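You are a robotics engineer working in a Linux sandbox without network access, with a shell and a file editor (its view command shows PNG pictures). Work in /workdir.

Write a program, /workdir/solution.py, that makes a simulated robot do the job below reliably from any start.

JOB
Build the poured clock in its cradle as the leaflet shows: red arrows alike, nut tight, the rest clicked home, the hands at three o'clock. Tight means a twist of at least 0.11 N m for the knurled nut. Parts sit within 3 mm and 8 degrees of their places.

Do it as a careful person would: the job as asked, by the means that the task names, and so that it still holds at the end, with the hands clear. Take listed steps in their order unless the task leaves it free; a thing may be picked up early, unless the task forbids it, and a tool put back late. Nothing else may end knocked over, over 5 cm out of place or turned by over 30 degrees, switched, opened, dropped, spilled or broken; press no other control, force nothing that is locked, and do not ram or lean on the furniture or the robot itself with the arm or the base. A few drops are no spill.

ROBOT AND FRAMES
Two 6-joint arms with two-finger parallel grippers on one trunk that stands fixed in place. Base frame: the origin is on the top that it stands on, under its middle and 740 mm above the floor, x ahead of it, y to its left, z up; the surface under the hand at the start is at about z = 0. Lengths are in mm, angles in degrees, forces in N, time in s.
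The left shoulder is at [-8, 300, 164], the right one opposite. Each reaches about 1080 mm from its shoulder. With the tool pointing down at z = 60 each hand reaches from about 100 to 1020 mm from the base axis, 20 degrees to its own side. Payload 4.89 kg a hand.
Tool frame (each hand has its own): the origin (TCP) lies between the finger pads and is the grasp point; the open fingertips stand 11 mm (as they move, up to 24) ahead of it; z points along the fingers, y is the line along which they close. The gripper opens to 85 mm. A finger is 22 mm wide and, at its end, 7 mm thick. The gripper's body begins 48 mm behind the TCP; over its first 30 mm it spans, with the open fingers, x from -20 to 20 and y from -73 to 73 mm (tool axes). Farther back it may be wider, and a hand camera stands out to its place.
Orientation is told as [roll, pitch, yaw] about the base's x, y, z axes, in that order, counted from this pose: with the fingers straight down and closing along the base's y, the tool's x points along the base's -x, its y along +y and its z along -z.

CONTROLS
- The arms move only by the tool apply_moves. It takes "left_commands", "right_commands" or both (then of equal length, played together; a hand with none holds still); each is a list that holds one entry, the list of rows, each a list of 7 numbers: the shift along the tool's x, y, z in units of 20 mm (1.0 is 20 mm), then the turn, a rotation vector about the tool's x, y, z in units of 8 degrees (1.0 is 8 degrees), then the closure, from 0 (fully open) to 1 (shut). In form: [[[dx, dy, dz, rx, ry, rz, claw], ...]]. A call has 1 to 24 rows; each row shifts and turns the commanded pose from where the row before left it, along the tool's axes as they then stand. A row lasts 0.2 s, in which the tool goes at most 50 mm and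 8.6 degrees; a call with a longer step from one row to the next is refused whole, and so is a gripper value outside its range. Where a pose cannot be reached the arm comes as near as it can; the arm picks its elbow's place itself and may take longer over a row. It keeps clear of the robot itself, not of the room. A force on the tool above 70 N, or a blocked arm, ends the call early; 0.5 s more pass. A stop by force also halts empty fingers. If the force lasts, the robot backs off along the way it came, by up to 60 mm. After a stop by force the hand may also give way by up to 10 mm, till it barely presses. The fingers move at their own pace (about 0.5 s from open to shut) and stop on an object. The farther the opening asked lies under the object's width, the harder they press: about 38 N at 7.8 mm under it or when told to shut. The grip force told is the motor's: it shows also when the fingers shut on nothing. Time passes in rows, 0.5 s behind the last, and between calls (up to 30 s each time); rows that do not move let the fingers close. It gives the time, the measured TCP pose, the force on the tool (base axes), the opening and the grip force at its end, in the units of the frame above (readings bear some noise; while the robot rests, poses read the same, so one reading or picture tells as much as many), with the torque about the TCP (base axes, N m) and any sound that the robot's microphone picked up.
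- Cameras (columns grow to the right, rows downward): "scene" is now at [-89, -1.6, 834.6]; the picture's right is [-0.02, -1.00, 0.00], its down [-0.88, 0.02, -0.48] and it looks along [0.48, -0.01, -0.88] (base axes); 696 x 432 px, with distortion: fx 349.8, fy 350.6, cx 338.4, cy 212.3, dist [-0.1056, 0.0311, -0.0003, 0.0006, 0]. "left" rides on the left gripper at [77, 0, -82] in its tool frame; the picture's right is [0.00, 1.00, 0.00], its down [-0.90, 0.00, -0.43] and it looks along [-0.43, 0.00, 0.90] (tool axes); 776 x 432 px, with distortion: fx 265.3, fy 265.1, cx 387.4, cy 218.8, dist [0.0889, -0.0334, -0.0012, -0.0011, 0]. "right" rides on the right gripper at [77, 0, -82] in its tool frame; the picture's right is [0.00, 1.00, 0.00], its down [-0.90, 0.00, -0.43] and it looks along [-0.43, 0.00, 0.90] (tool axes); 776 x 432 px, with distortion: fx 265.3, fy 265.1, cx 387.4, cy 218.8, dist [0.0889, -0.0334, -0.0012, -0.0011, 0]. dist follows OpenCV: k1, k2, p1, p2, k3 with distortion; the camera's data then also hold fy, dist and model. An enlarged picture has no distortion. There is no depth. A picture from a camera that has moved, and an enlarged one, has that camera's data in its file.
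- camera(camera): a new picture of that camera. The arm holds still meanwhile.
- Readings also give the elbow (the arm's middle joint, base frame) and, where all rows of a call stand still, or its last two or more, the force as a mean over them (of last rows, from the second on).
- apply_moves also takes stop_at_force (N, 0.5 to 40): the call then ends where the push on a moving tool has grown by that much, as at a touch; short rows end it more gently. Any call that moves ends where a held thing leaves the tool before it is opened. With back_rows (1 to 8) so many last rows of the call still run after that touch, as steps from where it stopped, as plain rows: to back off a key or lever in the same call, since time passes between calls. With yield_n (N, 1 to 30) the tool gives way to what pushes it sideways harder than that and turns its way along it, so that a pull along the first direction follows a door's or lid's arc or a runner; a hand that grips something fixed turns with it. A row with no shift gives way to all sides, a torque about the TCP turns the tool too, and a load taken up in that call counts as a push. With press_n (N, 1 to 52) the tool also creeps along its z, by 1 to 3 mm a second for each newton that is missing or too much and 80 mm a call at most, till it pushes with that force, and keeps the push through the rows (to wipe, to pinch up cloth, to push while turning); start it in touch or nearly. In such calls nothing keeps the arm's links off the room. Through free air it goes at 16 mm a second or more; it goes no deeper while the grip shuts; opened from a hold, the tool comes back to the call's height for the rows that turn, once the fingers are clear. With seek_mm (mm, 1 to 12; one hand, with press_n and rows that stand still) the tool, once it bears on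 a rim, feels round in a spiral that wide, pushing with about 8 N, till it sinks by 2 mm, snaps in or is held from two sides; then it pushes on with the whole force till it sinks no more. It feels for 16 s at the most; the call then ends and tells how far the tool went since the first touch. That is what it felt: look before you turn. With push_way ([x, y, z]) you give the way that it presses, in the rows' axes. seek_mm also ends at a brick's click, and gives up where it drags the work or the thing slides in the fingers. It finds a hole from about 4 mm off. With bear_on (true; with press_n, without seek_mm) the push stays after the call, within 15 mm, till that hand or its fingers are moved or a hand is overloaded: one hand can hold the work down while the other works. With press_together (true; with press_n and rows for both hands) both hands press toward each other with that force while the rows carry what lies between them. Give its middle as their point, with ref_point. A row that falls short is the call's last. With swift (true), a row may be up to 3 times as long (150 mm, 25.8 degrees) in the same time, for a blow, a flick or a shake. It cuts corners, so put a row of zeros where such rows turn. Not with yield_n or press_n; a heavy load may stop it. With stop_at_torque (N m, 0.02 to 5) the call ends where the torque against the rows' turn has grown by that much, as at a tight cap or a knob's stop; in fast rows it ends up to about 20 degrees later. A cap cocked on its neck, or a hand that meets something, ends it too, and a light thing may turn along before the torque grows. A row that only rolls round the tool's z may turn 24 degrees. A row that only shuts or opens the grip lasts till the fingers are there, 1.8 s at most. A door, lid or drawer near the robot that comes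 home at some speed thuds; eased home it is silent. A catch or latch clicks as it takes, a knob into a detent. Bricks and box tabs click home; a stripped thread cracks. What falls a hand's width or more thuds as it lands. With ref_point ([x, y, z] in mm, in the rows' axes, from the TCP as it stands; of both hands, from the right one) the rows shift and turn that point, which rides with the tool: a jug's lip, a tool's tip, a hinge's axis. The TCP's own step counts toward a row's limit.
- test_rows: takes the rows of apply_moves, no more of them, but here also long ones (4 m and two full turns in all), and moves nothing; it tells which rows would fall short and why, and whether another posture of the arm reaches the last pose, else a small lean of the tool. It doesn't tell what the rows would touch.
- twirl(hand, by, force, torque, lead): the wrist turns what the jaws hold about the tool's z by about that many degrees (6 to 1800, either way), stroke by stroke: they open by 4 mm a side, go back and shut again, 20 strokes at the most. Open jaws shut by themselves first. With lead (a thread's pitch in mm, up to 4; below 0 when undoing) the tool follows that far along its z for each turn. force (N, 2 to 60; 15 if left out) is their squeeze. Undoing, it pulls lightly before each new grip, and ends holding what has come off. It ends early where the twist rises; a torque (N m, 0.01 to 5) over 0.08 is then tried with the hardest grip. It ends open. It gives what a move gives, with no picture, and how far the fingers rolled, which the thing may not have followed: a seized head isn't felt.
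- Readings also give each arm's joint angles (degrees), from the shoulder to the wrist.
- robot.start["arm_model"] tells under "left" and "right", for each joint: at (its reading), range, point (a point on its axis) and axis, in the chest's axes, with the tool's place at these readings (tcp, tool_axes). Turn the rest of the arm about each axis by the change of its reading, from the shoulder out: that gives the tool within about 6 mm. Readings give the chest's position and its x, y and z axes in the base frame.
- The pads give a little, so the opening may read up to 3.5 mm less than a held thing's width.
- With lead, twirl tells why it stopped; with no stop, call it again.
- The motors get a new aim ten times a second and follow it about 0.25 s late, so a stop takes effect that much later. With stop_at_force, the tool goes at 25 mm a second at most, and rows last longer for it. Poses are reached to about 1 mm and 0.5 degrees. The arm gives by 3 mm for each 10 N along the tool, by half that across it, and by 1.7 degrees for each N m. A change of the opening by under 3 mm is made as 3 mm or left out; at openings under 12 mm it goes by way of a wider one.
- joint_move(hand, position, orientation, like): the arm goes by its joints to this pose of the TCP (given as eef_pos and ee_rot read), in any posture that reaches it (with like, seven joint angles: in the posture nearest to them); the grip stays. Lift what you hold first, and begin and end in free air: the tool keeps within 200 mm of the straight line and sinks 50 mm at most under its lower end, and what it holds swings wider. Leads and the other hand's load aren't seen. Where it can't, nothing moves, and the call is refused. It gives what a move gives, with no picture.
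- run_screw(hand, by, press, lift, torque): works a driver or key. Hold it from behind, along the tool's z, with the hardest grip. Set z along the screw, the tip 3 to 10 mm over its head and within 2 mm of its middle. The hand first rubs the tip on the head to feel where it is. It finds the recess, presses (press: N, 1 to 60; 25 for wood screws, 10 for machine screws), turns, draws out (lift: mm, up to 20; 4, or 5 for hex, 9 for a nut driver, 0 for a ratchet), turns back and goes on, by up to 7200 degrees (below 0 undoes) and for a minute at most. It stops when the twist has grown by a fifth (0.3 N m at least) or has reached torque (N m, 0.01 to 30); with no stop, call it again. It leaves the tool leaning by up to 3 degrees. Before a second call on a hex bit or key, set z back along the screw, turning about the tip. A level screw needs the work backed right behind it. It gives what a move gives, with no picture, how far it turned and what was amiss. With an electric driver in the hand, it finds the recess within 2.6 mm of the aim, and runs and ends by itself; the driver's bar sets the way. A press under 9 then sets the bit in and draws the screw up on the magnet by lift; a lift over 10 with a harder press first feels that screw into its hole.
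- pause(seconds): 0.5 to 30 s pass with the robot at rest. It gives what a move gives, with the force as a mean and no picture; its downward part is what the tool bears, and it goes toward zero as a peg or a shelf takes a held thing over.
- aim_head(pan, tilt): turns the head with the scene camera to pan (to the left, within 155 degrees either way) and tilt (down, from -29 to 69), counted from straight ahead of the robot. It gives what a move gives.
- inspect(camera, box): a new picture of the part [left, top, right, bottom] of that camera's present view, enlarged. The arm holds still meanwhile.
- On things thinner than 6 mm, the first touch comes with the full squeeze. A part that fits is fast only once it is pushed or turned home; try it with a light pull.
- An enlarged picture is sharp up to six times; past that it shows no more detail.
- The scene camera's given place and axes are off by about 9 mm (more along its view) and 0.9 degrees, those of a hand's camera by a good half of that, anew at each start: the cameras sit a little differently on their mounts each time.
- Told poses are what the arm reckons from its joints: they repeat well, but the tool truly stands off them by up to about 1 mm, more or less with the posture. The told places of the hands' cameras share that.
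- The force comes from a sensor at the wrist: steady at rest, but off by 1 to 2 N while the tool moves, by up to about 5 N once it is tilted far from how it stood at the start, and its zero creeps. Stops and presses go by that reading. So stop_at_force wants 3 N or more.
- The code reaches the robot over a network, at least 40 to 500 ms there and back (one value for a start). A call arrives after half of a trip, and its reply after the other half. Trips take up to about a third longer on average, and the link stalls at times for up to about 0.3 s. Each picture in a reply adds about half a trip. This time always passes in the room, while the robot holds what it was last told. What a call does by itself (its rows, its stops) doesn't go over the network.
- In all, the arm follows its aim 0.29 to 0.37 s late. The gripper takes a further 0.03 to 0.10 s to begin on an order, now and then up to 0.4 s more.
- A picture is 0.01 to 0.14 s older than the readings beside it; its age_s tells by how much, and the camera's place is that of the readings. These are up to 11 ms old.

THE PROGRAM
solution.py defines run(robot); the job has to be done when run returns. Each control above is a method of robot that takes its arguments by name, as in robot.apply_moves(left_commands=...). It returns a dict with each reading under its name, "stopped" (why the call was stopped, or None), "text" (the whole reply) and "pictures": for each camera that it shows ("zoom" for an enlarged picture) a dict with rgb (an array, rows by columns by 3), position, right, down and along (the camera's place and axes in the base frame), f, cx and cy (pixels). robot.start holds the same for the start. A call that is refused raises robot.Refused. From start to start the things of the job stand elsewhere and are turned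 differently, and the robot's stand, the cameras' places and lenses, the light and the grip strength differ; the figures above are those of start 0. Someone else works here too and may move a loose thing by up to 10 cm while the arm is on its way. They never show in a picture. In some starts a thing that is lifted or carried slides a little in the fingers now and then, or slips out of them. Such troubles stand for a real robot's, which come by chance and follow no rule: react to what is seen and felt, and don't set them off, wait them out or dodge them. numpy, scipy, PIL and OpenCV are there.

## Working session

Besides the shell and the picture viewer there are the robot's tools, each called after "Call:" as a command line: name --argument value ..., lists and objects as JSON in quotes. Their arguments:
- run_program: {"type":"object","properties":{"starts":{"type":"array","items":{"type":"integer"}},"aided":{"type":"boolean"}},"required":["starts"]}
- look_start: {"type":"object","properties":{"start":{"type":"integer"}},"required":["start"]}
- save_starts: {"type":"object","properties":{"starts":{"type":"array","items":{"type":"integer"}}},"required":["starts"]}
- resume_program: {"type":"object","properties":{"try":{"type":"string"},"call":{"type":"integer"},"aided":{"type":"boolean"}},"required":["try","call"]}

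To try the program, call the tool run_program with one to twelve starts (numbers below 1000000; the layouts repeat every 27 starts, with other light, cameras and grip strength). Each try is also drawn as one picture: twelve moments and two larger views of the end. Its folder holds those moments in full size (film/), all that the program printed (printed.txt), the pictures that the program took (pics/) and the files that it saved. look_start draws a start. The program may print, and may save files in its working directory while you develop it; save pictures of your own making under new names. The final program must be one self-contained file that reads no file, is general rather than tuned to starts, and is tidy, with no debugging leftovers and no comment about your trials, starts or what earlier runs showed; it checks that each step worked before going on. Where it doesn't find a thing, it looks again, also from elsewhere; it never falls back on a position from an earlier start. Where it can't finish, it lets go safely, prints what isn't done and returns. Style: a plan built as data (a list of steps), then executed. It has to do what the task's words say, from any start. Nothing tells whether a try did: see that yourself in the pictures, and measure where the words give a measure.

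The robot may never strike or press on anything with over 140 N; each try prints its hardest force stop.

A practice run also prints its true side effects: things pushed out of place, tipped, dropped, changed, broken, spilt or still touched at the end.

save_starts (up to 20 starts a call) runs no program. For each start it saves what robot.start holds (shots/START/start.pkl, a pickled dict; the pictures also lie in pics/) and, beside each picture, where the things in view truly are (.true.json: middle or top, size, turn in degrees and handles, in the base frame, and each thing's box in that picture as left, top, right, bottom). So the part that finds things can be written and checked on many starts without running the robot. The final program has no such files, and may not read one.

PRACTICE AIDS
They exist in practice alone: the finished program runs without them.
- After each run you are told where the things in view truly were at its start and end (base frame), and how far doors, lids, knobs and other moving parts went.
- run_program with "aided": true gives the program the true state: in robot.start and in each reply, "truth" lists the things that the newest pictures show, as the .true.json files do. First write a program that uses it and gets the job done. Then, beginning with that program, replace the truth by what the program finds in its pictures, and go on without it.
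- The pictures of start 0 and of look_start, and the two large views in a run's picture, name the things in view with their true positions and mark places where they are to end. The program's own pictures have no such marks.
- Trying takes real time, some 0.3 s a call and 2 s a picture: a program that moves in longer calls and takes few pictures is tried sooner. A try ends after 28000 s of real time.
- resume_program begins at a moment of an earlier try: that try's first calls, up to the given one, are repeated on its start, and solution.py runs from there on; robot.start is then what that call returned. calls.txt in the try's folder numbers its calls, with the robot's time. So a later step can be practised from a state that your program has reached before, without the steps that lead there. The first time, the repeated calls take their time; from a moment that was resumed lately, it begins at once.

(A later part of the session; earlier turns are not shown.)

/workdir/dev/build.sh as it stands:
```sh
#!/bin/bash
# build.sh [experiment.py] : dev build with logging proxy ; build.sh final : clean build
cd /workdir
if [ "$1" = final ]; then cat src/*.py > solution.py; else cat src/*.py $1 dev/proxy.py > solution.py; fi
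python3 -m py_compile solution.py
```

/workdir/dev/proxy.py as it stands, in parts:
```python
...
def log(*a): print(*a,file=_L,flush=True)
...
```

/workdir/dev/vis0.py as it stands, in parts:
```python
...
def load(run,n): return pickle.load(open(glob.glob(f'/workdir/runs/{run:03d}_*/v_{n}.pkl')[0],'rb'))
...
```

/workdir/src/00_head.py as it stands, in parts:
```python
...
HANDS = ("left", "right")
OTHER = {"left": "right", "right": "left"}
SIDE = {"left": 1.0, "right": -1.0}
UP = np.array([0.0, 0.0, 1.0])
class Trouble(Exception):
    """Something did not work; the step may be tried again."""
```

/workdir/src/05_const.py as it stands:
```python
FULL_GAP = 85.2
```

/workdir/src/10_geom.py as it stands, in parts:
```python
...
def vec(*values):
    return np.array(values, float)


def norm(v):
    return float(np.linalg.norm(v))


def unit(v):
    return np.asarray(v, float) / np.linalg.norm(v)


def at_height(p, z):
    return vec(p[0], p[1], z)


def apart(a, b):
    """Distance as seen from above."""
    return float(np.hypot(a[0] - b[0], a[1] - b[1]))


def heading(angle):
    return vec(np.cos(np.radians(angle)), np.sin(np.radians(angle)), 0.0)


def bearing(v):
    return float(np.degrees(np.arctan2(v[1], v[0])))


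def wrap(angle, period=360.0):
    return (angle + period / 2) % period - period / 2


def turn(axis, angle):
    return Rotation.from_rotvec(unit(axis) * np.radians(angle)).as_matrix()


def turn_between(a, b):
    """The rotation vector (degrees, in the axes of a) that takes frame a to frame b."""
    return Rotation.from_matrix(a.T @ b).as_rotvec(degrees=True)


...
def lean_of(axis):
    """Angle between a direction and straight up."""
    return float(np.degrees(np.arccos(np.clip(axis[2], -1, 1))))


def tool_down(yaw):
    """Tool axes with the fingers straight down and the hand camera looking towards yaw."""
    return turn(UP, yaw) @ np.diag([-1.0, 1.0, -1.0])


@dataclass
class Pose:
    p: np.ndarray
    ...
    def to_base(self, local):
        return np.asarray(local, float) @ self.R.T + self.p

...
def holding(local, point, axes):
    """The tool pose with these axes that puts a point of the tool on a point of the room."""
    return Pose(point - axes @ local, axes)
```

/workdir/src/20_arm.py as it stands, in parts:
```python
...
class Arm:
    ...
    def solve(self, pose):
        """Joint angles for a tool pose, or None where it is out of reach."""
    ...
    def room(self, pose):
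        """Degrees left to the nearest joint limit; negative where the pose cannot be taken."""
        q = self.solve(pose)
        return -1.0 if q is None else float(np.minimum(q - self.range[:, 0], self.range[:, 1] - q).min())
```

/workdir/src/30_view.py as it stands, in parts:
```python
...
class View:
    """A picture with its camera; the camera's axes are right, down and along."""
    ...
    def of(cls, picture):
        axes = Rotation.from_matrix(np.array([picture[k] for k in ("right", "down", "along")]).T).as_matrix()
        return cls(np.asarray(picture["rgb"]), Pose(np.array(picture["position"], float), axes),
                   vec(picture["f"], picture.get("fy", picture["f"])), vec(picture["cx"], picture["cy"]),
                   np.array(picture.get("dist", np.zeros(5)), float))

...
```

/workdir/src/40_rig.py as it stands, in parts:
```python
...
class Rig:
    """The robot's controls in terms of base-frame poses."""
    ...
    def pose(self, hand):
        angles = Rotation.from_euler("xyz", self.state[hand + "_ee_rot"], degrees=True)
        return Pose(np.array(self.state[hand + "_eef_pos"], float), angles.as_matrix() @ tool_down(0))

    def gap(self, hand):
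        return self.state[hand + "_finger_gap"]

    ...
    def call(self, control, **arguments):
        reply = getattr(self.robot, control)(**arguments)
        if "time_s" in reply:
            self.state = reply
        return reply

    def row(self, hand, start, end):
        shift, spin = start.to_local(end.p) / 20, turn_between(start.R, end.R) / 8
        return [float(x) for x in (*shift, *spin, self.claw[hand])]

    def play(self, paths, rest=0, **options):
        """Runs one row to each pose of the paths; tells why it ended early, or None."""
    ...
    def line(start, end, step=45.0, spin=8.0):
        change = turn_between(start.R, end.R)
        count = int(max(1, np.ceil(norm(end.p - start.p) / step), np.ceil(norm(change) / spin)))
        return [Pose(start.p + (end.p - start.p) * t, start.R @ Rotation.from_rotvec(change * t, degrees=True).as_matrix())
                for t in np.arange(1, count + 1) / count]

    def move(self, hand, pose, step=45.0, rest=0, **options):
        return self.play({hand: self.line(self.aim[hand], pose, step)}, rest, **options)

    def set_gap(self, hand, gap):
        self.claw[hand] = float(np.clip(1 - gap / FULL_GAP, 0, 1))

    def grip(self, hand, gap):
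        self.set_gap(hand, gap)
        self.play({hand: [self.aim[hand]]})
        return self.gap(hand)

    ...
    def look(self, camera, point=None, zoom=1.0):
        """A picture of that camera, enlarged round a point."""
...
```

Call:
run_program --starts '[2,3,4,5,6,7]'

```text
start 2: the program ran to its end; ended at 46 s after 45 calls; force stops 0; side effects: none; picture: runs/007_start2/film.png
truly, at the start (base frame, mm): clock movement middle [249.0, 197.0, 28.0], turned -91.0 degrees; poured clock face middle [316.0, 359.0, 65.0], turned -62.0 degrees; dial washer middle [408.0, -221.0, 13.0], turned -86.0 degrees; knurled nut middle [123.0, -130.0, 4.0], turned -92.0 degrees; large hour marker middle [483.0, -3.0, 8.0], turned 167.0 degrees; large hour marker middle [147.0, -193.0, 8.0], turned -165.0 degrees; large hour marker middle [90.0, -77.0, 8.0], turned 69.0 degrees; large hour marker middle [258.0, -370.0, 8.0], turned -163.0 degrees; small hour marker middle [408.0, 97.0, 16.0], turned -2.0 degrees; small hour marker middle [404.0, -29.0, 15.0], turned -161.0 degrees; small hour marker middle [302.0, 44.0, 16.0], turned 164.0 degrees; small hour marker middle [468.0, 178.0, 7.0], turned -157.0 degrees; short hour hand middle [417.0, -137.0, 15.0], turned -89.0 degrees; long minute hand middle [454.0, -142.0, 15.0], turned -176.0 degrees; centre cap middle [403.0, -274.0, 5.0], turned -74.0 degrees; drying block middle [316.0, 359.0, 30.0], turned -112.0 degrees
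truly, at the end (base frame, mm): clock movement middle [249.0, 197.0, 28.0], turned -91.0 degrees; poured clock face middle [316.0, 359.0, 65.0], turned -62.0 degrees; dial washer middle [408.0, -221.0, 13.0], turned -86.0 degrees; knurled nut middle [123.0, -130.0, 4.0], turned -92.0 degrees; large hour marker middle [483.0, -3.0, 8.0], turned 167.0 degrees; large hour marker middle [147.0, -193.0, 8.0], turned -165.0 degrees; large hour marker middle [90.0, -77.0, 8.0], turned 69.0 degrees; large hour marker middle [258.0, -370.0, 8.0], turned -163.0 degrees; small hour marker middle [408.0, 97.0, 16.0], turned -2.0 degrees; small hour marker middle [404.0, -29.0, 15.0], turned -161.0 degrees; small hour marker middle [302.0, 44.0, 16.0], turned 164.0 degrees; small hour marker middle [468.0, 178.0, 7.0], turned -157.0 degrees; short hour hand middle [417.0, -137.0, 15.0], turned -89.0 degrees; long minute hand middle [454.0, -142.0, 15.0], turned -176.0 degrees; centre cap middle [403.0, -274.0, 5.0], turned -74.0 degrees; corner cap middle [454.0, -455.0, 6.0], turned -90.0 degrees
real 26 s

start 3: the program ran to its end; ended at 53 s after 45 calls; force stops 0; side effects: none; picture: runs/007_start3/film.png
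truly, at the start (base frame, mm): clock movement middle [129.0, -44.0, 28.0], turned 164.0 degrees; poured clock face middle [384.0, 320.0, 65.0], turned -68.0 degrees; dial washer middle [360.0, -212.0, 14.0], turned -86.0 degrees; knurled nut middle [316.0, -298.0, 4.0], turned 13.0 degrees; large hour marker middle [391.0, 174.0, 8.0], turned -101.0 degrees; large hour marker middle [447.0, 9.0, 8.0], turned 122.0 degrees; large hour marker middle [248.0, 226.0, 8.0], turned 138.0 degrees; large hour marker middle [173.0, 159.0, 8.0], turned 120.0 degrees; small hour marker middle [10.0, -208.0, 7.0], turned -20.0 degrees; small hour marker middle [12.0, -84.0, 7.0], turned 148.0 degrees; small hour marker middle [232.0, 59.0, 16.0], turned 64.0 degrees; small hour marker middle [418.0, -340.0, 7.0], turned 82.0 degrees; small hour marker middle [525.0, -203.0, 7.0], turned -87.0 degrees; small hour marker middle [390.0, 211.0, 7.0], turned 40.0 degrees; short hour hand middle [365.0, -134.0, 15.0], turned -86.0 degrees; long minute hand middle [402.0, -163.0, 15.0], turned 178.0 degrees
truly, at the end (base frame, mm): clock movement middle [129.0, -44.0, 28.0], turned 164.0 degrees; poured clock face middle [384.0, 320.0, 65.0], turned -68.0 degrees; dial washer middle [360.0, -212.0, 14.0], turned -86.0 degrees; knurled nut middle [316.0, -298.0, 4.0], turned 13.0 degrees; large hour marker middle [391.0, 174.0, 8.0], turned -101.0 degrees; large hour marker middle [447.0, 9.0, 8.0], turned 122.0 degrees; large hour marker middle [248.0, 226.0, 8.0], turned 138.0 degrees; large hour marker middle [173.0, 159.0, 8.0], turned 120.0 degrees; small hour marker middle [93.0, -270.0, 7.0], turned -96.0 degrees; small hour marker middle [10.0, -208.0, 7.0], turned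 -20.0 degrees; small hour marker middle [12.0, -84.0, 7.0], turned 148.0 degrees; small hour marker middle [232.0, 59.0, 16.0], turned 64.0 degrees; small hour marker middle [418.0, -340.0, 7.0], turned 82.0 degrees; small hour marker middle [525.0, -203.0, 7.0], turned -87.0 degrees; small hour marker middle [390.0, 211.0, 7.0], turned 40.0 degrees; short hour hand middle [365.0, -134.0, 15.0], turned -86.0 degrees
real 30 s

start 4: the program ran to its end; ended at 48 s after 45 calls; force stops 0; side effects: none; picture: runs/007_start4/film.png
truly, at the start (base frame, mm): clock movement middle [82.0, 80.0, 28.0], turned 33.0 degrees; poured clock face middle [345.0, 291.0, 65.0], turned -64.0 degrees; dial washer middle [408.0, -221.0, 12.0], turned -93.0 degrees; knurled nut middle [461.0, -285.0, 4.0], turned 50.0 degrees; large hour marker middle [344.0, 124.0, 17.0], turned -63.0 degrees; large hour marker middle [216.0, -267.0, 8.0], turned -130.0 degrees; large hour marker middle [291.0, -279.0, 12.0], turned 176.0 degrees; large hour marker middle [565.0, -225.0, 8.0], turned 6.0 degrees; small hour marker middle [510.0, -5.0, 7.0], turned 102.0 degrees; small hour marker middle [294.0, 192.0, 7.0], turned -38.0 degrees; small hour marker middle [252.0, -34.0, 7.0], turned -24.0 degrees; small hour marker middle [243.0, 166.0, 7.0], turned 119.0 degrees; small hour marker middle [338.0, 197.0, 7.0], turned -132.0 degrees; small hour marker middle [386.0, -56.0, 7.0], turned 93.0 degrees; small hour marker middle [475.0, -23.0, 7.0], turned 129.0 degrees; small hour marker middle [476.0, -44.0, 7.0], turned 109.0 degrees
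truly, at the end (base frame, mm): clock movement middle [82.0, 80.0, 28.0], turned 33.0 degrees; poured clock face middle [345.0, 291.0, 65.0], turned -64.0 degrees; dial washer middle [408.0, -221.0, 12.0], turned -93.0 degrees; knurled nut middle [461.0, -285.0, 4.0], turned 50.0 degrees; large hour marker middle [344.0, 124.0, 17.0], turned -63.0 degrees; large hour marker middle [216.0, -267.0, 8.0], turned -130.0 degrees; large hour marker middle [291.0, -279.0, 12.0], turned 176.0 degrees; large hour marker middle [565.0, -225.0, 8.0], turned 6.0 degrees; small hour marker middle [510.0, -5.0, 7.0], turned 102.0 degrees; small hour marker middle [294.0, 192.0, 7.0], turned -38.0 degrees; small hour marker middle [252.0, -34.0, 7.0], turned -24.0 degrees; small hour marker middle [243.0, 166.0, 7.0], turned 119.0 degrees; small hour marker middle [338.0, 197.0, 7.0], turned -132.0 degrees; small hour marker middle [386.0, -56.0, 7.0], turned 93.0 degrees; small hour marker middle [475.0, -23.0, 7.0], turned 129.0 degrees; small hour marker middle [476.0, -44.0, 7.0], turned 109.0 degrees
real 27 s

start 5: the program ran to its end; ended at 47 s after 45 calls; force stops 0; side effects: none; picture: runs/007_start5/film.png
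truly, at the start (base frame, mm): clock movement middle [208.0, 44.0, 28.0], turned -91.0 degrees; poured clock face middle [321.0, 261.0, 65.0], turned -60.0 degrees; dial washer middle [422.0, -320.0, 12.0], turned -102.0 degrees; knurled nut middle [365.0, -475.0, 4.0], turned 54.0 degrees; large hour marker middle [142.0, 37.0, 8.0], turned -27.0 degrees; large hour marker middle [475.0, -121.0, 8.0], turned 6.0 degrees; large hour marker middle [369.0, 7.0, 17.0], turned 139.0 degrees; large hour marker middle [368.0, -96.0, 17.0], turned 159.0 degrees; small hour marker middle [420.0, 121.0, 7.0], turned -114.0 degrees; small hour marker middle [360.0, -169.0, 7.0], turned -168.0 degrees; small hour marker middle [180.0, -157.0, 7.0], turned -164.0 degrees; small hour marker middle [504.0, -41.0, 7.0], turned 162.0 degrees; small hour marker middle [509.0, -162.0, 7.0], turned 116.0 degrees; small hour marker middle [126.0, -198.0, 7.0], turned 30.0 degrees; small hour marker middle [143.0, -244.0, 7.0], turned 77.0 degrees; small hour marker middle [276.0, 139.0, 7.0], turned -60.0 degrees
truly, at the end (base frame, mm): clock movement middle [208.0, 44.0, 28.0], turned -91.0 degrees; poured clock face middle [321.0, 261.0, 65.0], turned -60.0 degrees; dial washer middle [422.0, -320.0, 12.0], turned -102.0 degrees; knurled nut middle [365.0, -475.0, 4.0], turned 54.0 degrees; large hour marker middle [142.0, 37.0, 8.0], turned -27.0 degrees; large hour marker middle [475.0, -121.0, 8.0], turned 6.0 degrees; large hour marker middle [369.0, 7.0, 17.0], turned 139.0 degrees; large hour marker middle [368.0, -96.0, 17.0], turned 159.0 degrees; small hour marker middle [420.0, 121.0, 7.0], turned -114.0 degrees; small hour marker middle [360.0, -169.0, 7.0],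 turned -168.0 degrees; small hour marker middle [180.0, -157.0, 7.0], turned -164.0 degrees; small hour marker middle [504.0, -41.0, 7.0], turned 162.0 degrees; small hour marker middle [509.0, -162.0, 7.0], turned 116.0 degrees; small hour marker middle [126.0, -198.0, 7.0], turned 30.0 degrees; small hour marker middle [143.0, -244.0, 7.0], turned 77.0 degrees; small hour marker middle [276.0, 139.0, 7.0], turned -60.0 degrees
real 28 s

start 6: the program ran to its end; ended at 44 s after 45 calls; force stops 0; side effects: none; picture: runs/007_start6/film.png
truly, at the start (base frame, mm): clock movement middle [150.0, 291.0, 28.0], turned 39.0 degrees; poured clock face middle [360.0, 304.0, 65.0], turned -34.0 degrees; dial washer middle [359.0, -201.0, 10.0], turned -90.0 degrees; knurled nut middle [410.0, -312.0, 4.0], turned 135.0 degrees; large hour marker middle [30.0, -118.0, 8.0], turned -92.0 degrees; large hour marker middle [168.0, 108.0, 8.0], turned 70.0 degrees; large hour marker middle [240.0, -56.0, 8.0], turned 145.0 degrees; small hour marker middle [400.0, -43.0, 7.0], turned 134.0 degrees; small hour marker middle [-3.0, -191.0, 7.0], turned -79.0 degrees; small hour marker middle [440.0, -53.0, 7.0], turned 11.0 degrees; small hour marker middle [530.0, -171.0, 7.0], turned 48.0 degrees; short hour hand middle [360.0, -130.0, 15.0], turned -90.0 degrees; long minute hand middle [410.0, -140.0, 15.0], turned 180.0 degrees; centre cap middle [448.0, 11.0, 5.0], turned 172.0 degrees; leaflet middle [597.0, 84.0, 133.0], turned -89.0 degrees; corner cap middle [404.0, -455.0, 6.0], turned -90.0 degrees
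truly, at the end (base frame, mm): clock movement middle [150.0, 291.0, 28.0], turned 39.0 degrees; poured clock face middle [360.0, 304.0, 65.0], turned -34.0 degrees; dial washer middle [359.0, -201.0, 10.0], turned -90.0 degrees; knurled nut middle [410.0, -312.0, 4.0], turned 135.0 degrees; large hour marker middle [30.0, -118.0, 8.0], turned -92.0 degrees; large hour marker middle [168.0, 108.0, 8.0], turned 70.0 degrees; large hour marker middle [240.0, -56.0, 8.0], turned 145.0 degrees; small hour marker middle [400.0, -43.0, 7.0], turned 134.0 degrees; small hour marker middle [-3.0, -191.0, 7.0], turned -79.0 degrees; small hour marker middle [275.0, -329.0, 6.0], turned 79.0 degrees; small hour marker middle [440.0, -53.0, 7.0], turned 11.0 degrees; small hour marker middle [530.0, -171.0, 7.0], turned 48.0 degrees; short hour hand middle [360.0, -130.0, 15.0], turned -90.0 degrees; long minute hand middle [410.0, -140.0, 15.0], turned 180.0 degrees; centre cap middle [448.0, 11.0, 5.0], turned 172.0 degrees; corner cap middle [404.0, -455.0, 6.0], turned -90.0 degrees
real 25 s

start 7: the program ran to its end; ended at 49 s after 45 calls; force stops 0; side effects: none; picture: runs/007_start7/film.png
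truly, at the start (base frame, mm): clock movement middle [127.0, 189.0, 28.0], turned -58.0 degrees; poured clock face middle [408.0, 224.0, 65.0], turned -63.0 degrees; dial washer middle [426.0, -266.0, 12.0], turned -98.0 degrees; knurled nut middle [85.0, -190.0, 4.0], turned 141.0 degrees; large hour marker middle [425.0, -21.0, 17.0], turned 158.0 degrees; large hour marker middle [366.0, -325.0, 8.0], turned 119.0 degrees; large hour marker middle [123.0, -68.0, 8.0], turned -138.0 degrees; small hour marker middle [409.0, 126.0, 7.0], turned 125.0 degrees; small hour marker middle [179.0, -261.0, 7.0], turned -34.0 degrees; small hour marker middle [515.0, -225.0, 7.0], turned -79.0 degrees; small hour marker middle [503.0, 13.0, 7.0], turned 28.0 degrees; small hour marker middle [132.0, -6.0, 7.0], turned -127.0 degrees; small hour marker middle [322.0, -351.0, 7.0], turned 72.0 degrees; small hour marker middle [176.0, -225.0, 7.0], turned -45.0 degrees; short hour hand middle [410.0, -180.0, 15.0], turned -90.0 degrees; long minute hand middle [460.0, -190.0, 15.0], turned 180.0 degrees
truly, at the end (base frame, mm): clock movement middle [127.0, 189.0, 28.0], turned -58.0 degrees; poured clock face middle [408.0, 224.0, 65.0], turned -63.0 degrees; dial washer middle [426.0, -266.0, 12.0], turned -98.0 degrees; knurled nut middle [85.0, -190.0, 4.0], turned 141.0 degrees; large hour marker middle [425.0, -21.0, 17.0], turned 158.0 degrees; large hour marker middle [366.0, -325.0, 8.0], turned 119.0 degrees; large hour marker middle [123.0, -68.0, 8.0], turned -138.0 degrees; small hour marker middle [409.0, 126.0, 7.0], turned 125.0 degrees; small hour marker middle [179.0, -261.0, 7.0], turned -34.0 degrees; small hour marker middle [515.0, -225.0,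 7.0], turned -79.0 degrees; small hour marker middle [503.0, 13.0, 7.0], turned 28.0 degrees; small hour marker middle [189.0, 31.0, 7.0], turned 27.0 degrees; small hour marker middle [132.0, -6.0, 7.0], turned -127.0 degrees; small hour marker middle [322.0, -351.0, 7.0], turned 72.0 degrees; small hour marker middle [176.0, -225.0, 7.0], turned -45.0 degrees; short hour hand middle [410.0, -180.0, 15.0], turned -90.0 degrees
real 29 s
```

```bash
cd /workdir; grep -h J1 runs/007_start[234]/log.txt; stat -c '%n %y' runs/007*/log.txt
```

```text
J1 0.04:+0.033 0.08:-0.007 0.12:+0.097 0.16:+0.057 0.20:+0.017 0.24:+0.106 0.28:+0.066 0.32:+0.026 0.36:+0.144 0.40:+0.104 0.36:+0.144 0.32:+0.184 0.28:+0.051 0.24:+0.091 0.20:+0.131 0.16:+0.042 0.12:+0.082 0.08:+0.122 0.04:-0.010 0.00:+0.030 -0.04:+0.085 -0.08:-0.004 -0.12:+0.050 -0.16:+0.090 1.00:+0.047 0.00:+0.088 1.00:-0.010 0.00:-0.013 -1.00:+0.100 0.00:+0.002 -0.50:+0.043 0.00:+0.016 0.50:+0.090 0.00:+0.002 0.30:+0.003 0.00:+0.002 5.00:+0.082 0.00:+0.045 -5.00:+0.045 0.00:+0.059 0.23:-0.013 0.51:-0.021 0.77:+0.006 0.29:+0.084
J1 0.04:-0.038 0.08:+0.008 0.12:-0.032 0.16:-0.072 0.20:+0.074 0.24:+0.034 0.28:-0.006 0.32:+0.083 0.36:+0.028 0.40:-0.012 0.36:+0.028 0.32:+0.068 0.28:+0.108 0.24:+0.005 0.20:+0.060 0.16:-0.044 0.12:+0.025 0.08:+0.065 0.04:-0.024 0.00:+0.016 -0.04:+0.056 -0.08:-0.047 -0.12:-0.007 -0.16:+0.033 1.00:-0.053 0.00:+0.059 1.00:-0.038 0.00:+0.073 -1.00:-0.016 0.00:+0.045 -0.50:+0.058 0.00:-0.027 0.50:+0.017 0.00:+0.045 0.30:+0.003 0.00:+0.002 5.00:+0.052 0.00:+0.045 -5.00:+0.008 0.00:+0.045 0.23:+0.001 0.51:+0.050 0.77:-0.009 0.29:+0.070
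J1 0.04:+0.033 0.08:-0.007 0.12:-0.047 0.16:-0.087 0.20:+0.002 0.24:-0.038 0.28:-0.078 0.32:+0.040 0.36:+0.000 0.40:-0.040 0.36:+0.000 0.32:+0.040 0.28:+0.080 0.24:-0.009 0.20:+0.031 0.16:+0.071 0.12:-0.047 0.08:-0.007 0.04:+0.033 0.00:-0.041 -0.04:-0.001 -0.08:+0.039 -0.12:+0.079 -0.16:-0.039 1.00:-0.008 0.00:-0.027 1.00:-0.007 0.00:-0.056 -1.00:+0.012 0.00:-0.070 -0.50:-0.057 0.00:-0.084 0.50:-0.039 0.00:+0.016 0.30:-0.026 0.00:+0.045 5.00:-0.058 0.00:-0.013 -5.00:-0.103 0.00:+0.016 0.23:-0.013 0.51:-0.036 0.77:-0.038 0.29:+0.041
runs/007_start2/log.txt 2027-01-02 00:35:05.289177499 +0000
runs/007_start3/log.txt 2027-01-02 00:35:08.996432048 +0000
runs/007_start4/log.txt 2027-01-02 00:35:06.043557394 +0000
runs/007_start5/log.txt 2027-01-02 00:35:15.073150946 +0000
runs/007_start6/log.txt 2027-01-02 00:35:04.153120607 +0000
runs/007_start7/log.txt 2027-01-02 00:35:16.650121192 +0000
```

```bash
cd /workdir
cat > dev/e5.py <<'EOF'
def swing_twist(R):
    z=-R[:,2]; ax=np.cross(UP,z); t=lean_of(z)
    tilt=unit(ax)*t if t>1e-3 else np.zeros(3)
    F=Rotation.from_rotvec(-tilt,degrees=True).as_matrix()@R
    return tilt,bearing(-F[:,0])
def run(robot):
    rig=Rig(robot)
    k=int(round(robot.start['left_eef_pos'][0]*10))
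    rng=np.random.default_rng(k)
    h='right' if k%2 else 'left'; s=SIDE[h]
    rig.move(OTHER[h],Pose(vec(330,-560*s,380),tool_down(0)))
    P0=Pose(vec(380,100*s,200),tool_down(0)); rig.move(h,P0,rest=2)
    out=[]
    for i in range(500):
        x,y=rng.uniform(-80,400),rng.uniform(-520,520); z=rng.choice([26,26,90,150])
        if np.hypot(x,y)<50 or np.hypot(x-60,abs(y)-420)<90: continue
        if min(np.hypot(x,y)-200,np.hypot(x-60,y-420*s)-340,np.hypot(x-60,y+420*s)-300)>0 and y*s>0: continue
        yaw=rng.uniform(-180,180)
        G=Pose(vec(x,y,z),tool_down(yaw)); q=rig.arms[h].solve(G)
        if q is None or rig.arms[h].room(G)<2: continue
        b=rig.arms[h].base; d=unit(at_height(G.p-b,0))
        V=Pose(at_height(vec(330,np.clip(y,-250,250),0),max(z,140)),G.R)
        qv=rig.arms[h].solve(V); q0=rig.arms[h].solve(P0)
        if qv is None or abs(qv[5]-q[5])>120: continue
        dj=qv[5]-q0[5]-(qv[0]-q0[0])
        M=Pose((P0.p+V.p)/2,tool_down(dj*s/2))
        path=[P0,M,V,Pose(at_height(G.p,max(z,140)),G.R),G]
        rows=[rig.row(h,a,c) for a,c in zip(path,path[1:])]
        t=robot.test_rows(**{h+'_commands':[rows]})['text']
        out.append((h,x,y,z,yaw,q,t))
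    _pk.dump(out,open('reach.pkl','wb'))
EOF
dev/build.sh dev/e5.py
```

```text
(no output)
```

Call:
run_program --starts '[0,1,3]'

```text
start 0: the program ran to its end; ended at 34 s after 309 calls; force stops 0; side effects: none; picture: runs/008_start0/film.png
truly, at the start (base frame, mm): clock movement middle [157.0, 144.0, 28.0], turned -74.0 degrees; poured clock face middle [344.0, 283.0, 65.0], turned -11.0 degrees; dial washer middle [360.0, -265.0, 14.0], turned -90.0 degrees; knurled nut middle [352.0, -312.0, 4.0], turned -61.0 degrees; large hour marker middle [408.0, -332.0, 8.0], turned -133.0 degrees; large hour marker middle [106.0, 6.0, 8.0], turned 92.0 degrees; large hour marker middle [109.0, -186.0, 8.0], turned -10.0 degrees; large hour marker middle [306.0, -119.0, 8.0], turned 106.0 degrees; small hour marker middle [52.0, -119.0, 7.0], turned -35.0 degrees; small hour marker middle [297.0, -48.0, 16.0], turned -110.0 degrees; small hour marker middle [158.0, -154.0, 7.0], turned -91.0 degrees; small hour marker middle [191.0, -95.0, 7.0], turned 126.0 degrees; small hour marker middle [362.0, -397.0, 7.0], turned 146.0 degrees; small hour marker middle [461.0, -187.0, 7.0], turned -142.0 degrees; small hour marker middle [457.0, -31.0, 7.0], turned 172.0 degrees; small hour marker middle [306.0, -367.0, 7.0], turned 0.0 degrees
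truly, at the end (base frame, mm): clock movement middle [157.0, 144.0, 28.0], turned -74.0 degrees; poured clock face middle [344.0, 283.0, 65.0], turned -11.0 degrees; dial washer middle [360.0, -265.0, 14.0], turned -90.0 degrees; knurled nut middle [352.0, -312.0, 4.0], turned -61.0 degrees; large hour marker middle [408.0, -332.0, 8.0], turned -133.0 degrees; large hour marker middle [106.0, 6.0, 8.0], turned 92.0 degrees; large hour marker middle [109.0, -186.0, 8.0], turned -10.0 degrees; large hour marker middle [306.0, -119.0, 8.0], turned 106.0 degrees; small hour marker middle [52.0, -119.0, 7.0], turned -35.0 degrees; small hour marker middle [297.0, -48.0, 16.0], turned -110.0 degrees; small hour marker middle [158.0, -154.0, 7.0], turned -91.0 degrees; small hour marker middle [191.0, -95.0, 7.0], turned 126.0 degrees; small hour marker middle [362.0, -397.0, 7.0], turned 146.0 degrees; small hour marker middle [461.0, -187.0, 7.0], turned -142.0 degrees; small hour marker middle [457.0, -31.0, 7.0], turned 172.0 degrees; small hour marker middle [306.0, -367.0, 7.0], turned 0.0 degrees
real 40 s

start 1: the program ran to its end; ended at 52 s after 269 calls; force stops 0; side effects: none; picture: runs/008_start1/film.png
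truly, at the start (base frame, mm): clock movement middle [214.0, 264.0, 28.0], turned 114.0 degrees; poured clock face middle [425.0, 372.0, 65.0], turned -40.0 degrees; dial washer middle [410.0, -165.0, 14.0], turned -90.0 degrees; knurled nut middle [188.0, -199.0, 4.0], turned 172.0 degrees; large hour marker middle [168.0, 73.0, 8.0], turned 171.0 degrees; large hour marker middle [513.0, -130.0, 8.0], turned 60.0 degrees; large hour marker middle [429.0, -342.0, 8.0], turned 143.0 degrees; large hour marker middle [241.0, -161.0, 9.0], turned -90.0 degrees; small hour marker middle [501.0, 22.0, 7.0], turned -179.0 degrees; small hour marker middle [139.0, -191.0, 7.0], turned -60.0 degrees; small hour marker middle [330.0, 3.0, 7.0], turned 150.0 degrees; small hour marker middle [438.0, -230.0, 7.0], turned 38.0 degrees; small hour marker middle [327.0, -199.0, 6.0], turned 47.0 degrees; small hour marker middle [409.0, 127.0, 16.0], turned 93.0 degrees; small hour marker middle [362.0, 168.0, 16.0], turned -138.0 degrees; short hour hand middle [410.0, -80.0, 15.0], turned -90.0 degrees
truly, at the end (base frame, mm): clock movement middle [214.0, 264.0, 28.0], turned 114.0 degrees; poured clock face middle [425.0, 372.0, 65.0], turned -40.0 degrees; dial washer middle [410.0, -165.0, 14.0], turned -90.0 degrees; knurled nut middle [188.0, -199.0, 4.0], turned 172.0 degrees; large hour marker middle [168.0, 73.0, 8.0], turned 171.0 degrees; large hour marker middle [513.0, -130.0, 8.0], turned 60.0 degrees; large hour marker middle [429.0, -342.0, 8.0], turned 143.0 degrees; large hour marker middle [241.0, -161.0, 9.0], turned -90.0 degrees; small hour marker middle [218.0, 137.0, 7.0], turned 2.0 degrees; small hour marker middle [501.0, 22.0, 7.0], turned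 -179.0 degrees; small hour marker middle [139.0, -191.0, 7.0], turned -60.0 degrees; small hour marker middle [330.0, 3.0, 7.0], turned 150.0 degrees; small hour marker middle [438.0, -230.0, 7.0], turned 38.0 degrees; small hour marker middle [327.0, -199.0, 6.0], turned 47.0 degrees; small hour marker middle [409.0, 127.0, 16.0], turned 93.0 degrees; small hour marker middle [362.0, 168.0, 16.0], turned -138.0 degrees
real 46 s

start 3: the program ran to its end; ended at 96 s after 314 calls; force stops 0; side effects: none; picture: runs/008_start3/film.png
truly, at the start (base frame, mm): clock movement middle [129.0, -44.0, 28.0], turned 164.0 degrees; poured clock face middle [384.0, 320.0, 65.0], turned -68.0 degrees; dial washer middle [360.0, -212.0, 14.0], turned -86.0 degrees; knurled nut middle [316.0, -298.0, 4.0], turned 13.0 degrees; large hour marker middle [391.0, 174.0, 8.0], turned -101.0 degrees; large hour marker middle [447.0, 9.0, 8.0], turned 122.0 degrees; large hour marker middle [248.0, 226.0, 8.0], turned 138.0 degrees; large hour marker middle [173.0, 159.0, 8.0], turned 120.0 degrees; small hour marker middle [10.0, -208.0, 7.0], turned -20.0 degrees; small hour marker middle [12.0, -84.0, 7.0], turned 148.0 degrees; small hour marker middle [232.0, 59.0, 16.0], turned 64.0 degrees; small hour marker middle [418.0, -340.0, 7.0], turned 82.0 degrees; small hour marker middle [525.0, -203.0, 7.0], turned -87.0 degrees; small hour marker middle [390.0, 211.0, 7.0], turned 40.0 degrees; short hour hand middle [365.0, -134.0, 15.0], turned -86.0 degrees; long minute hand middle [402.0, -163.0, 15.0], turned 178.0 degrees
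truly, at the end (base frame, mm): clock movement middle [129.0, -44.0, 28.0], turned 164.0 degrees; poured clock face middle [384.0, 320.0, 65.0], turned -68.0 degrees; dial washer middle [360.0, -212.0, 14.0], turned -86.0 degrees; knurled nut middle [316.0, -298.0, 4.0], turned 13.0 degrees; large hour marker middle [391.0, 174.0, 8.0], turned -101.0 degrees; large hour marker middle [447.0, 9.0, 8.0], turned 122.0 degrees; large hour marker middle [248.0, 226.0, 8.0], turned 138.0 degrees; large hour marker middle [173.0, 159.0, 8.0], turned 120.0 degrees; small hour marker middle [93.0, -270.0, 7.0], turned -96.0 degrees; small hour marker middle [10.0, -208.0, 7.0], turned -20.0 degrees; small hour marker middle [12.0, -84.0, 7.0], turned 148.0 degrees; small hour marker middle [214.0, -52.0, 7.0], turned 155.0 degrees; small hour marker middle [232.0, 59.0, 16.0], turned 64.0 degrees; small hour marker middle [418.0, -340.0, 7.0], turned 82.0 degrees; small hour marker middle [525.0, -203.0, 7.0], turned -87.0 degrees; small hour marker middle [390.0, 211.0, 7.0], turned 40.0 degrees
real 72 s
```

```bash
cd /workdir; python3 - <<'EOF'
import pickle,glob,re,collections,numpy as np,cv2
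D=sum([pickle.load(open(f,'rb')) for f in glob.glob('runs/008*/reach.pkl')],[])
C=collections.Counter(re.sub(r'[\d.]+','#',d[6])[:170] for d in D)
for k,v in C.most_common(14): print(v,k)
im=np.full((620,1150,3),255,np.uint8)
for h,x,y,z,yaw,q,t in D:
    if h=='left': y=-y; yaw=-yaw
    p=np.array([575-y,500-x]); ok='short' not in t
    c=(0,160,0) if ok else ((0,0,255) if 'row 1' not in t[:45] and 'row 2' not in t[:45] else (200,200,200))
    cv2.circle(im,tuple(p.astype(int).tolist()),{26:3,90:5,150:7}[int(z)],c,1)
    e=p+14*np.array([np.sin(np.radians(yaw)),np.cos(np.radians(yaw))])
    cv2.line(im,tuple(p.astype(int).tolist()),tuple(e.astype(int).tolist()),c,1)
for c in ((0,0),(60,420),(60,-420)):
    for r in (100,200): cv2.circle(im,(575-c[1],500-c[0]),r,(255,180,180),1)
cv2.imwrite('tmp/a.png',im); print(len(D))
EOF
```

```text
508 every row is in reach
73 right hand would fall short: row #, # (row #: the arm would meet the other arm; short by # mm and # degrees; no clear posture reaches the last pose from here)
67 right hand would fall short: row #, # (row #: the arm would meet the other arm; short by # mm and # degrees; no clear posture reaches the last pose from here; it does wit
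40 left hand would fall short: row #, # (row #: the arm would meet the other arm; short by # mm and # degrees; no clear posture reaches the last pose from here; it does with
38 right hand would fall short: row #, # (row #: the arm would meet the robot's body; short by # mm and # degrees; no clear posture reaches the last pose from here; it does 
36 left hand would fall short: row #, # (row #: the arm would meet the other arm; short by # mm and # degrees; no clear posture reaches the last pose from here)
26 right hand would fall short: row #, # (row #: the arm would meet the other arm; short by # mm and # degrees; another posture of the arm reaches the last pose)
17 right hand would fall short: row # (row #: the arm would meet the robot's body; short by # mm and # degrees; no clear posture reaches the last pose from here; it does wit
12 left hand would fall short: row #, # (row #: the arm would meet the robot's body; short by # mm and # degrees; no clear posture reaches the last pose from here; it does w
11 right hand would fall short: row #, # (row #: the arm would meet the robot's body; short by # mm and # degrees; no clear posture reaches the last pose from here)
9 right hand would fall short: row # (row #: the arm would meet the other arm; short by # mm and # degrees; another posture of the arm reaches the last pose)
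8 right hand would fall short: row # (row #: the arm would meet the robot's body; short by # mm and # degrees; no clear posture reaches the last pose from here)
8 left hand would fall short: row #, # (row #: the arm would meet the other arm; short by # mm and # degrees; another posture of the arm reaches the last pose)
6 left hand would fall short: row # (row #: the arm would meet the robot's body; short by # mm and # degrees; no clear posture reaches the last pose from here; it does with
886
```

View /workdir/tmp/a.png

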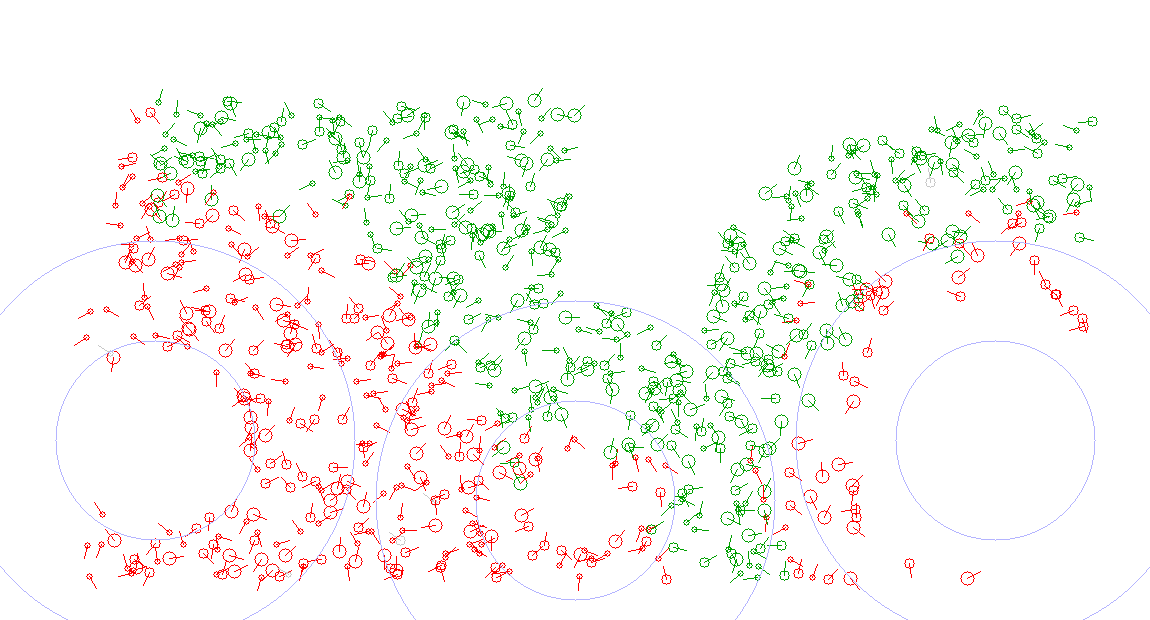

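```bash
cd /workdir
python3 - <<'EOF'
s=open('/workdir/src/10_geom.py').read()
s=s.replace('''@dataclass
class Pose:''','''def tool_axes(yaw, pitch=0.0):
    """As tool_down, with the gripper's body leaning towards yaw by pitch (away from it if negative)."""
    return turn(heading(yaw + 90), pitch) @ tool_down(yaw)


def lean_and_yaw(axes):
    """Splits tool axes into a rotation vector that leans the tool and the yaw before leaning."""
    back = -axes[:, 2]
    lean = unit(np.cross(UP, back) + 1e-9 * heading(0)) * lean_of(back)
    return lean, bearing(-Rotation.from_rotvec(-lean, degrees=True).apply(axes[:, 0]))


@dataclass
class Pose:''')
open('/workdir/src/10_geom.py','w').write(s)
s=open('/workdir/src/40_rig.py').read()
s=s.replace('''    def set_gap(self''','''    def can_follow(self, hand, path):
        """Whether the joints allow a path and the robot stays clear of itself on it."""
        arm, path = self.arms[hand], [self.aim[hand]] + path
        angles = [arm.solve(pose) for pose in path]
        if any(q is None for q in angles) or np.abs(np.diff(angles, axis=0)).max() > 45:
            return False
        if min(arm.room(pose) for pose in path[1:]) < min(1.5, arm.room(path[0])):
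            return False
        path = [path[i] for i in np.unique(np.linspace(0, len(path) - 1, 25).round().astype(int))]
        rows = [self.row(hand, a, b) for a, b in zip(path, path[1:])]
        try:
            return "short" not in self.call("test_rows", **{hand + "_commands": [rows]})["text"]
        except self.robot.Refused:
            return False

    def route(self, hand, goal, then=(), height=TRAVEL_HEIGHT):
        """A path over everything on the table to a pose, from which the poses in then can follow."""
        start = self.aim[hand]
        (lean0, yaw0), (lean1, yaw1) = lean_and_yaw(start.R), lean_and_yaw(goal.R)
        if apart(start.p, goal.p) < 12 and norm(turn_between(start.R, goal.R)) < 12:
            height = 0.0
        first, last = (at_height(p, max(p[2], height)) for p in (start.p, goal.p))
        onward = [p for a, b in zip([goal, *then], then) for p in self.line(a, b)]
        middle = (first + last) / 2
        detours = [middle, vec(330, middle[1], middle[2]), vec(280, SIDE[hand] * 130, middle[2] + 40),
                   vec(380, middle[1] * 0.6, middle[2] + 90)]
        for via, swing in product(detours, sorted(wrap(yaw1 - yaw0) + vec(-360, 0, 360), key=abs)[:2]):
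            length = norm(via - first) + norm(last - via)
            count = int(np.ceil(max(length / 42, (abs(swing) + norm(lean1 - lean0)) / 8, 1)))
            knot = norm(via - first) / max(length, 1e-6)
            path = self.line(start, Pose(first, start.R)) if norm(first - start.p) > 1 else []
            for t in np.arange(1, count + 1) / count:
                p = [np.interp(t, [0, knot, 1], column) for column in np.array([first, via, last]).T]
                lean = Rotation.from_rotvec(lean0 + (lean1 - lean0) * t, degrees=True).as_matrix()
                path.append(Pose(np.array(p), lean @ tool_down(yaw0 + swing * t)))
            path += self.line(path[-1], goal) if norm(last - goal.p) > 1 else []
            if self.can_follow(hand, path + onward):
                return path
        return None

    def travel(self, hand, goal, rest=0, height=TRAVEL_HEIGHT):
        path = self.route(hand, goal, height=height)
        if path is None:
            raise Trouble(f"the {hand} hand has no way to {goal.p.round()}")
        self.follow(hand, path, rest)

    def follow(self, hand, path, rest=0):
        stopped = self.play({hand: path}, rest)
        if stopped:
            raise Trouble(f"the {hand} hand was held up: {stopped}")

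    def park(self, hand):
        goal = Pose(vec(330, SIDE[hand] * 600, 360), tool_down(0))
        if norm(self.aim[hand].p - goal.p) > 20:
            self.travel(hand, goal)

    def set_gap(self''')
open('/workdir/src/40_rig.py','w').write(s)
open('/workdir/src/05_const.py','w').write('FULL_GAP = 85.2\nTRAVEL_HEIGHT = 145.0\n\n\n')
EOF
cat > dev/e6.py <<'EOF'
def run(robot):
    rig=Rig(robot); D=[]; T={}
    def rec(tag,cam,v,**kw):
        D.append(dict(tag=tag,cam=cam,n=robot.n,camera=(v.camera.p,v.camera.R),focal=v.focal,centre=v.centre,gap=rig.gap(cam) if cam in HANDS else 0,**kw))
        for t in robot.truth or []: T[(t['name'],tuple(t['centre']))]=t
        _pk.dump((D,list(T.values())),open('data.pkl','wb'))
    for h in HANDS: rig.park(h)
    rig.call('aim_head',pan=-8,tilt=66)
    rig.lens['scene']=View.of(rig.call('camera',camera='scene')['pictures']['scene'])
    rec('scene1','scene',rig.look('scene',vec(300,0,0),1.0))
    rec('scene2','scene',rig.look('scene',vec(330,50,0),1.8))
    for x in (60,250,450):
        for y in (330,0,-330): rec('tile','scene',rig.look('scene',vec(x,y,0),4.0*350/rig.lens['scene'].focal[0]))
    hh=[t for t in T.values() if t['name']=='short hour hand'][0]['centre']
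    cr=vec(round((hh[0]-10)/50)*50+10-50,round((hh[1]-20)/50)*50+20+190,0)
    rack=cr+vec(-50,-210,14)
    for h in HANDS:
        rig.set_gap(h,FULL_GAP)
        s=SIDE[h]
        for yaw,pitch,z in ((-170,0,175),(-80,0,150),(10,0,175),(100,0,150),(0,0,260),(-90,25,180),(-90,-15,180)):
            R=tool_axes(yaw*s,pitch); P=holding(vec(45,0,z-40),rack,R)
            try: rig.travel(h,P,rest=2)
            except Trouble as e: log(e); continue
            rec('rack',h,rig.look(h,rack,1.7))
        rig.grip(h,20)
        rec('fingers',h,rig.look(h,rig.pose(h).to_base(vec(0,0,15)),4))
        rig.set_gap(h,FULL_GAP)
        for yaw in (-90*s,):
            rig.travel(h,holding(vec(45,0,170),cr+vec(0,0,30),tool_axes(yaw)),rest=2); rec('cradle',h,rig.look(h,cr,1.3))
        if h=='left':
            f=vec(*[t for t in T.values() if t['name']=='poured clock face'][0]['centre'])
            for yaw in (0,-90):
                try: rig.travel(h,holding(vec(45,0,170),f,tool_axes(yaw)),rest=2); rec('face',h,rig.look(h,f,1.3))
                except Trouble as e: log(e)
        rig.set_gap(h,30)
        for t in list(T.values()):
            c=vec(*t['centre'])
            if t['name'] in('leaflet','drying block','poured clock face') or (c[1]>cr[1]-40)!=(h=='left') or c[1]<-600 or not any(k in t['name'] for k in ('marker','nut','cap','washer','hand','movement')): continue
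            out=bearing(c-rig.arms[h].base); near=apart(c,rig.arms[h].base)<270
            for k in range(5):
                yaw=(t['yaw']+90 if 'marker' in t['name'] else 0)+[0,180,90,-90,45][k]
                if c[0]>cr[0]+100: yaw=wrap(yaw,180)*0.7
                R=tool_axes(out+(k-2)*15,30) if near else tool_axes(yaw)
                P=holding(vec(0,0,130 if 'movement' in t['name'] or c[1]>cr[1]+120 or apart(c,cr)<140 else 90),c,R)
                path=rig.route(h,P)
                if path:
                    rig.follow(h,path,2); rec('part',h,rig.look(h,c,2.5 if ('hand' in t['name'] or 'movement' in t['name']) else 4),thing=t); break
            else: log('no view',t)
        rig.park(h)
EOF
dev/build.sh dev/e6.py
```

```text
(no output)
```

Call:
run_program --starts '[2]' --aided true

```text
start 2: the program ran to its end; ended at 192 s after 145 calls; force stops 0; side effects: none; picture: runs/009_start2/film.png
truly, at the start (base frame, mm): clock movement middle [249.0, 197.0, 28.0], turned -91.0 degrees; poured clock face middle [316.0, 359.0, 65.0], turned -62.0 degrees; dial washer middle [408.0, -221.0, 13.0], turned -86.0 degrees; knurled nut middle [123.0, -130.0, 4.0], turned -92.0 degrees; large hour marker middle [483.0, -3.0, 8.0], turned 167.0 degrees; large hour marker middle [147.0, -193.0, 8.0], turned -165.0 degrees; large hour marker middle [90.0, -77.0, 8.0], turned 69.0 degrees; large hour marker middle [258.0, -370.0, 8.0], turned -163.0 degrees; small hour marker middle [408.0, 97.0, 16.0], turned -2.0 degrees; small hour marker middle [404.0, -29.0, 15.0], turned -161.0 degrees; small hour marker middle [302.0, 44.0, 16.0], turned 164.0 degrees; small hour marker middle [468.0, 178.0, 7.0], turned -157.0 degrees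; short hour hand middle [417.0, -137.0, 15.0], turned -89.0 degrees; long minute hand middle [454.0, -142.0, 15.0], turned -176.0 degrees; centre cap middle [403.0, -274.0, 5.0], turned -74.0 degrees; drying block middle [316.0, 359.0, 30.0], turned -112.0 degrees
truly, at the end (base frame, mm): clock movement middle [249.0, 197.0, 28.0], turned -91.0 degrees; poured clock face middle [316.0, 359.0, 65.0], turned -62.0 degrees; dial washer middle [408.0, -221.0, 13.0], turned -86.0 degrees; knurled nut middle [123.0, -130.0, 4.0], turned -92.0 degrees; large hour marker middle [483.0, -3.0, 8.0], turned 167.0 degrees; large hour marker middle [147.0, -193.0, 8.0], turned -165.0 degrees; large hour marker middle [90.0, -77.0, 8.0], turned 69.0 degrees; large hour marker middle [258.0, -370.0, 8.0], turned -163.0 degrees; small hour marker middle [408.0, 97.0, 16.0], turned -2.0 degrees; small hour marker middle [200.0, -5.0, 7.0], turned -78.0 degrees; small hour marker middle [161.0, 46.0, 7.0], turned 57.0 degrees; small hour marker middle [404.0, -29.0, 15.0], turned -161.0 degrees; small hour marker middle [302.0, 44.0, 16.0], turned 164.0 degrees; small hour marker middle [218.0, -317.0, 7.0], turned -113.0 degrees; small hour marker middle [468.0, 178.0, 7.0], turned -157.0 degrees; short hour hand middle [417.0, -137.0, 15.0], turned -89.0 degrees
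real 130 s
```

```bash
cd /workdir; d=$(ls -d runs/* | tail -1); grep -v -E "^[0-9]+ (inspe|test_|apply)" $d/log.txt | cut -c1-200; grep -E "stopped|short" $d/log.txt | grep -v test_ | cut -c1-300 | head -5; cat > dev/data.py <<'EOF'
import pickle,glob,os,sys
exec(''.join(open(f).read() for f in sorted(glob.glob('/workdir/src/*.py'))))
def rgb_of(d,n): return cv2.imread(f'{d}/pics/{n:03d}_zoom.png')[:,:,::-1].copy()
def dataset(d):
    D,T=pickle.load(open(d+'/data.pkl','rb'))
    for r in D: r['dir']=d
    return D,T
def view_of(r): return View(rgb_of(r['dir'],r['n']),Pose(*r['camera']),r['focal'],r['centre'],np.zeros(5))
def montage(ims,cols,size=None,out='/workdir/tmp/a.png',labels=None):
    size=size or ims[0].shape[1::-1]; L=[]
    for i,im in enumerate(ims):
        im=np.clip(im,0,255).astype(np.uint8)
        if im.ndim==2: im=np.dstack([im]*3)
        im=cv2.resize(im,size,interpolation=cv2.INTER_AREA)[:,:,::-1].copy()
        if labels: cv2.putText(im,str(labels[i]),(3,12),0,0.42,(0,0,0),3); cv2.putText(im,str(labels[i]),(3,12),0,0.42,(255,255,255),1)
        L.append(im)
    while len(L)%cols: L.append(np.zeros_like(L[0]))
    cv2.imwrite(out,np.vstack([np.hstack(L[i:i+cols]) for i in range(0,len(L),cols)]))
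EOF
cd dev; python3 -c "
from data import *
D,T=dataset(sorted(glob.glob('../runs/*'))[-1])
montage([view_of(r).rgb for r in D],6,(258,145),labels=[r['tag'] for r in D])
"
```

```text
5 aim_h t=7.2 {'pan': -8, 'tilt': 66} 
6 camer t= {'camera': 'scene'} 
the left hand has no way to [ 310. -250.  122.][ WARN:0@0.250] global loadsave.cpp:275 findDecoder imread_('../runs/009_start2/pics/007_zoom.png'): can't open/read file: check file path/integrity
Traceback (most recent call last):
  File "<string>", line 4, in <module>
    montage([view_of(r).rgb for r in D],6,(258,145),labels=[r['tag'] for r in D])
             ~~~~~~~^^^
  File "/workdir/dev/data.py", line 8, in view_of
    def view_of(r): return View(rgb_of(r['dir'],r['n']),Pose(*r['camera']),r['focal'],r['centre'],np.zeros(5))
                                ~~~~~~^^^^^^^^^^^^^^^^^
  File "/workdir/dev/data.py", line 3, in rgb_of
    def rgb_of(d,n): return cv2.imread(f'{d}/pics/{n:03d}_zoom.png')[:,:,::-1].copy()
                            ~~~~~~~~~~~~~~~~~~~~~~~~~~~~~~~~~~~~~~~~^^^^^^^^^^
TypeError: 'NoneType' object is not subscriptable
```

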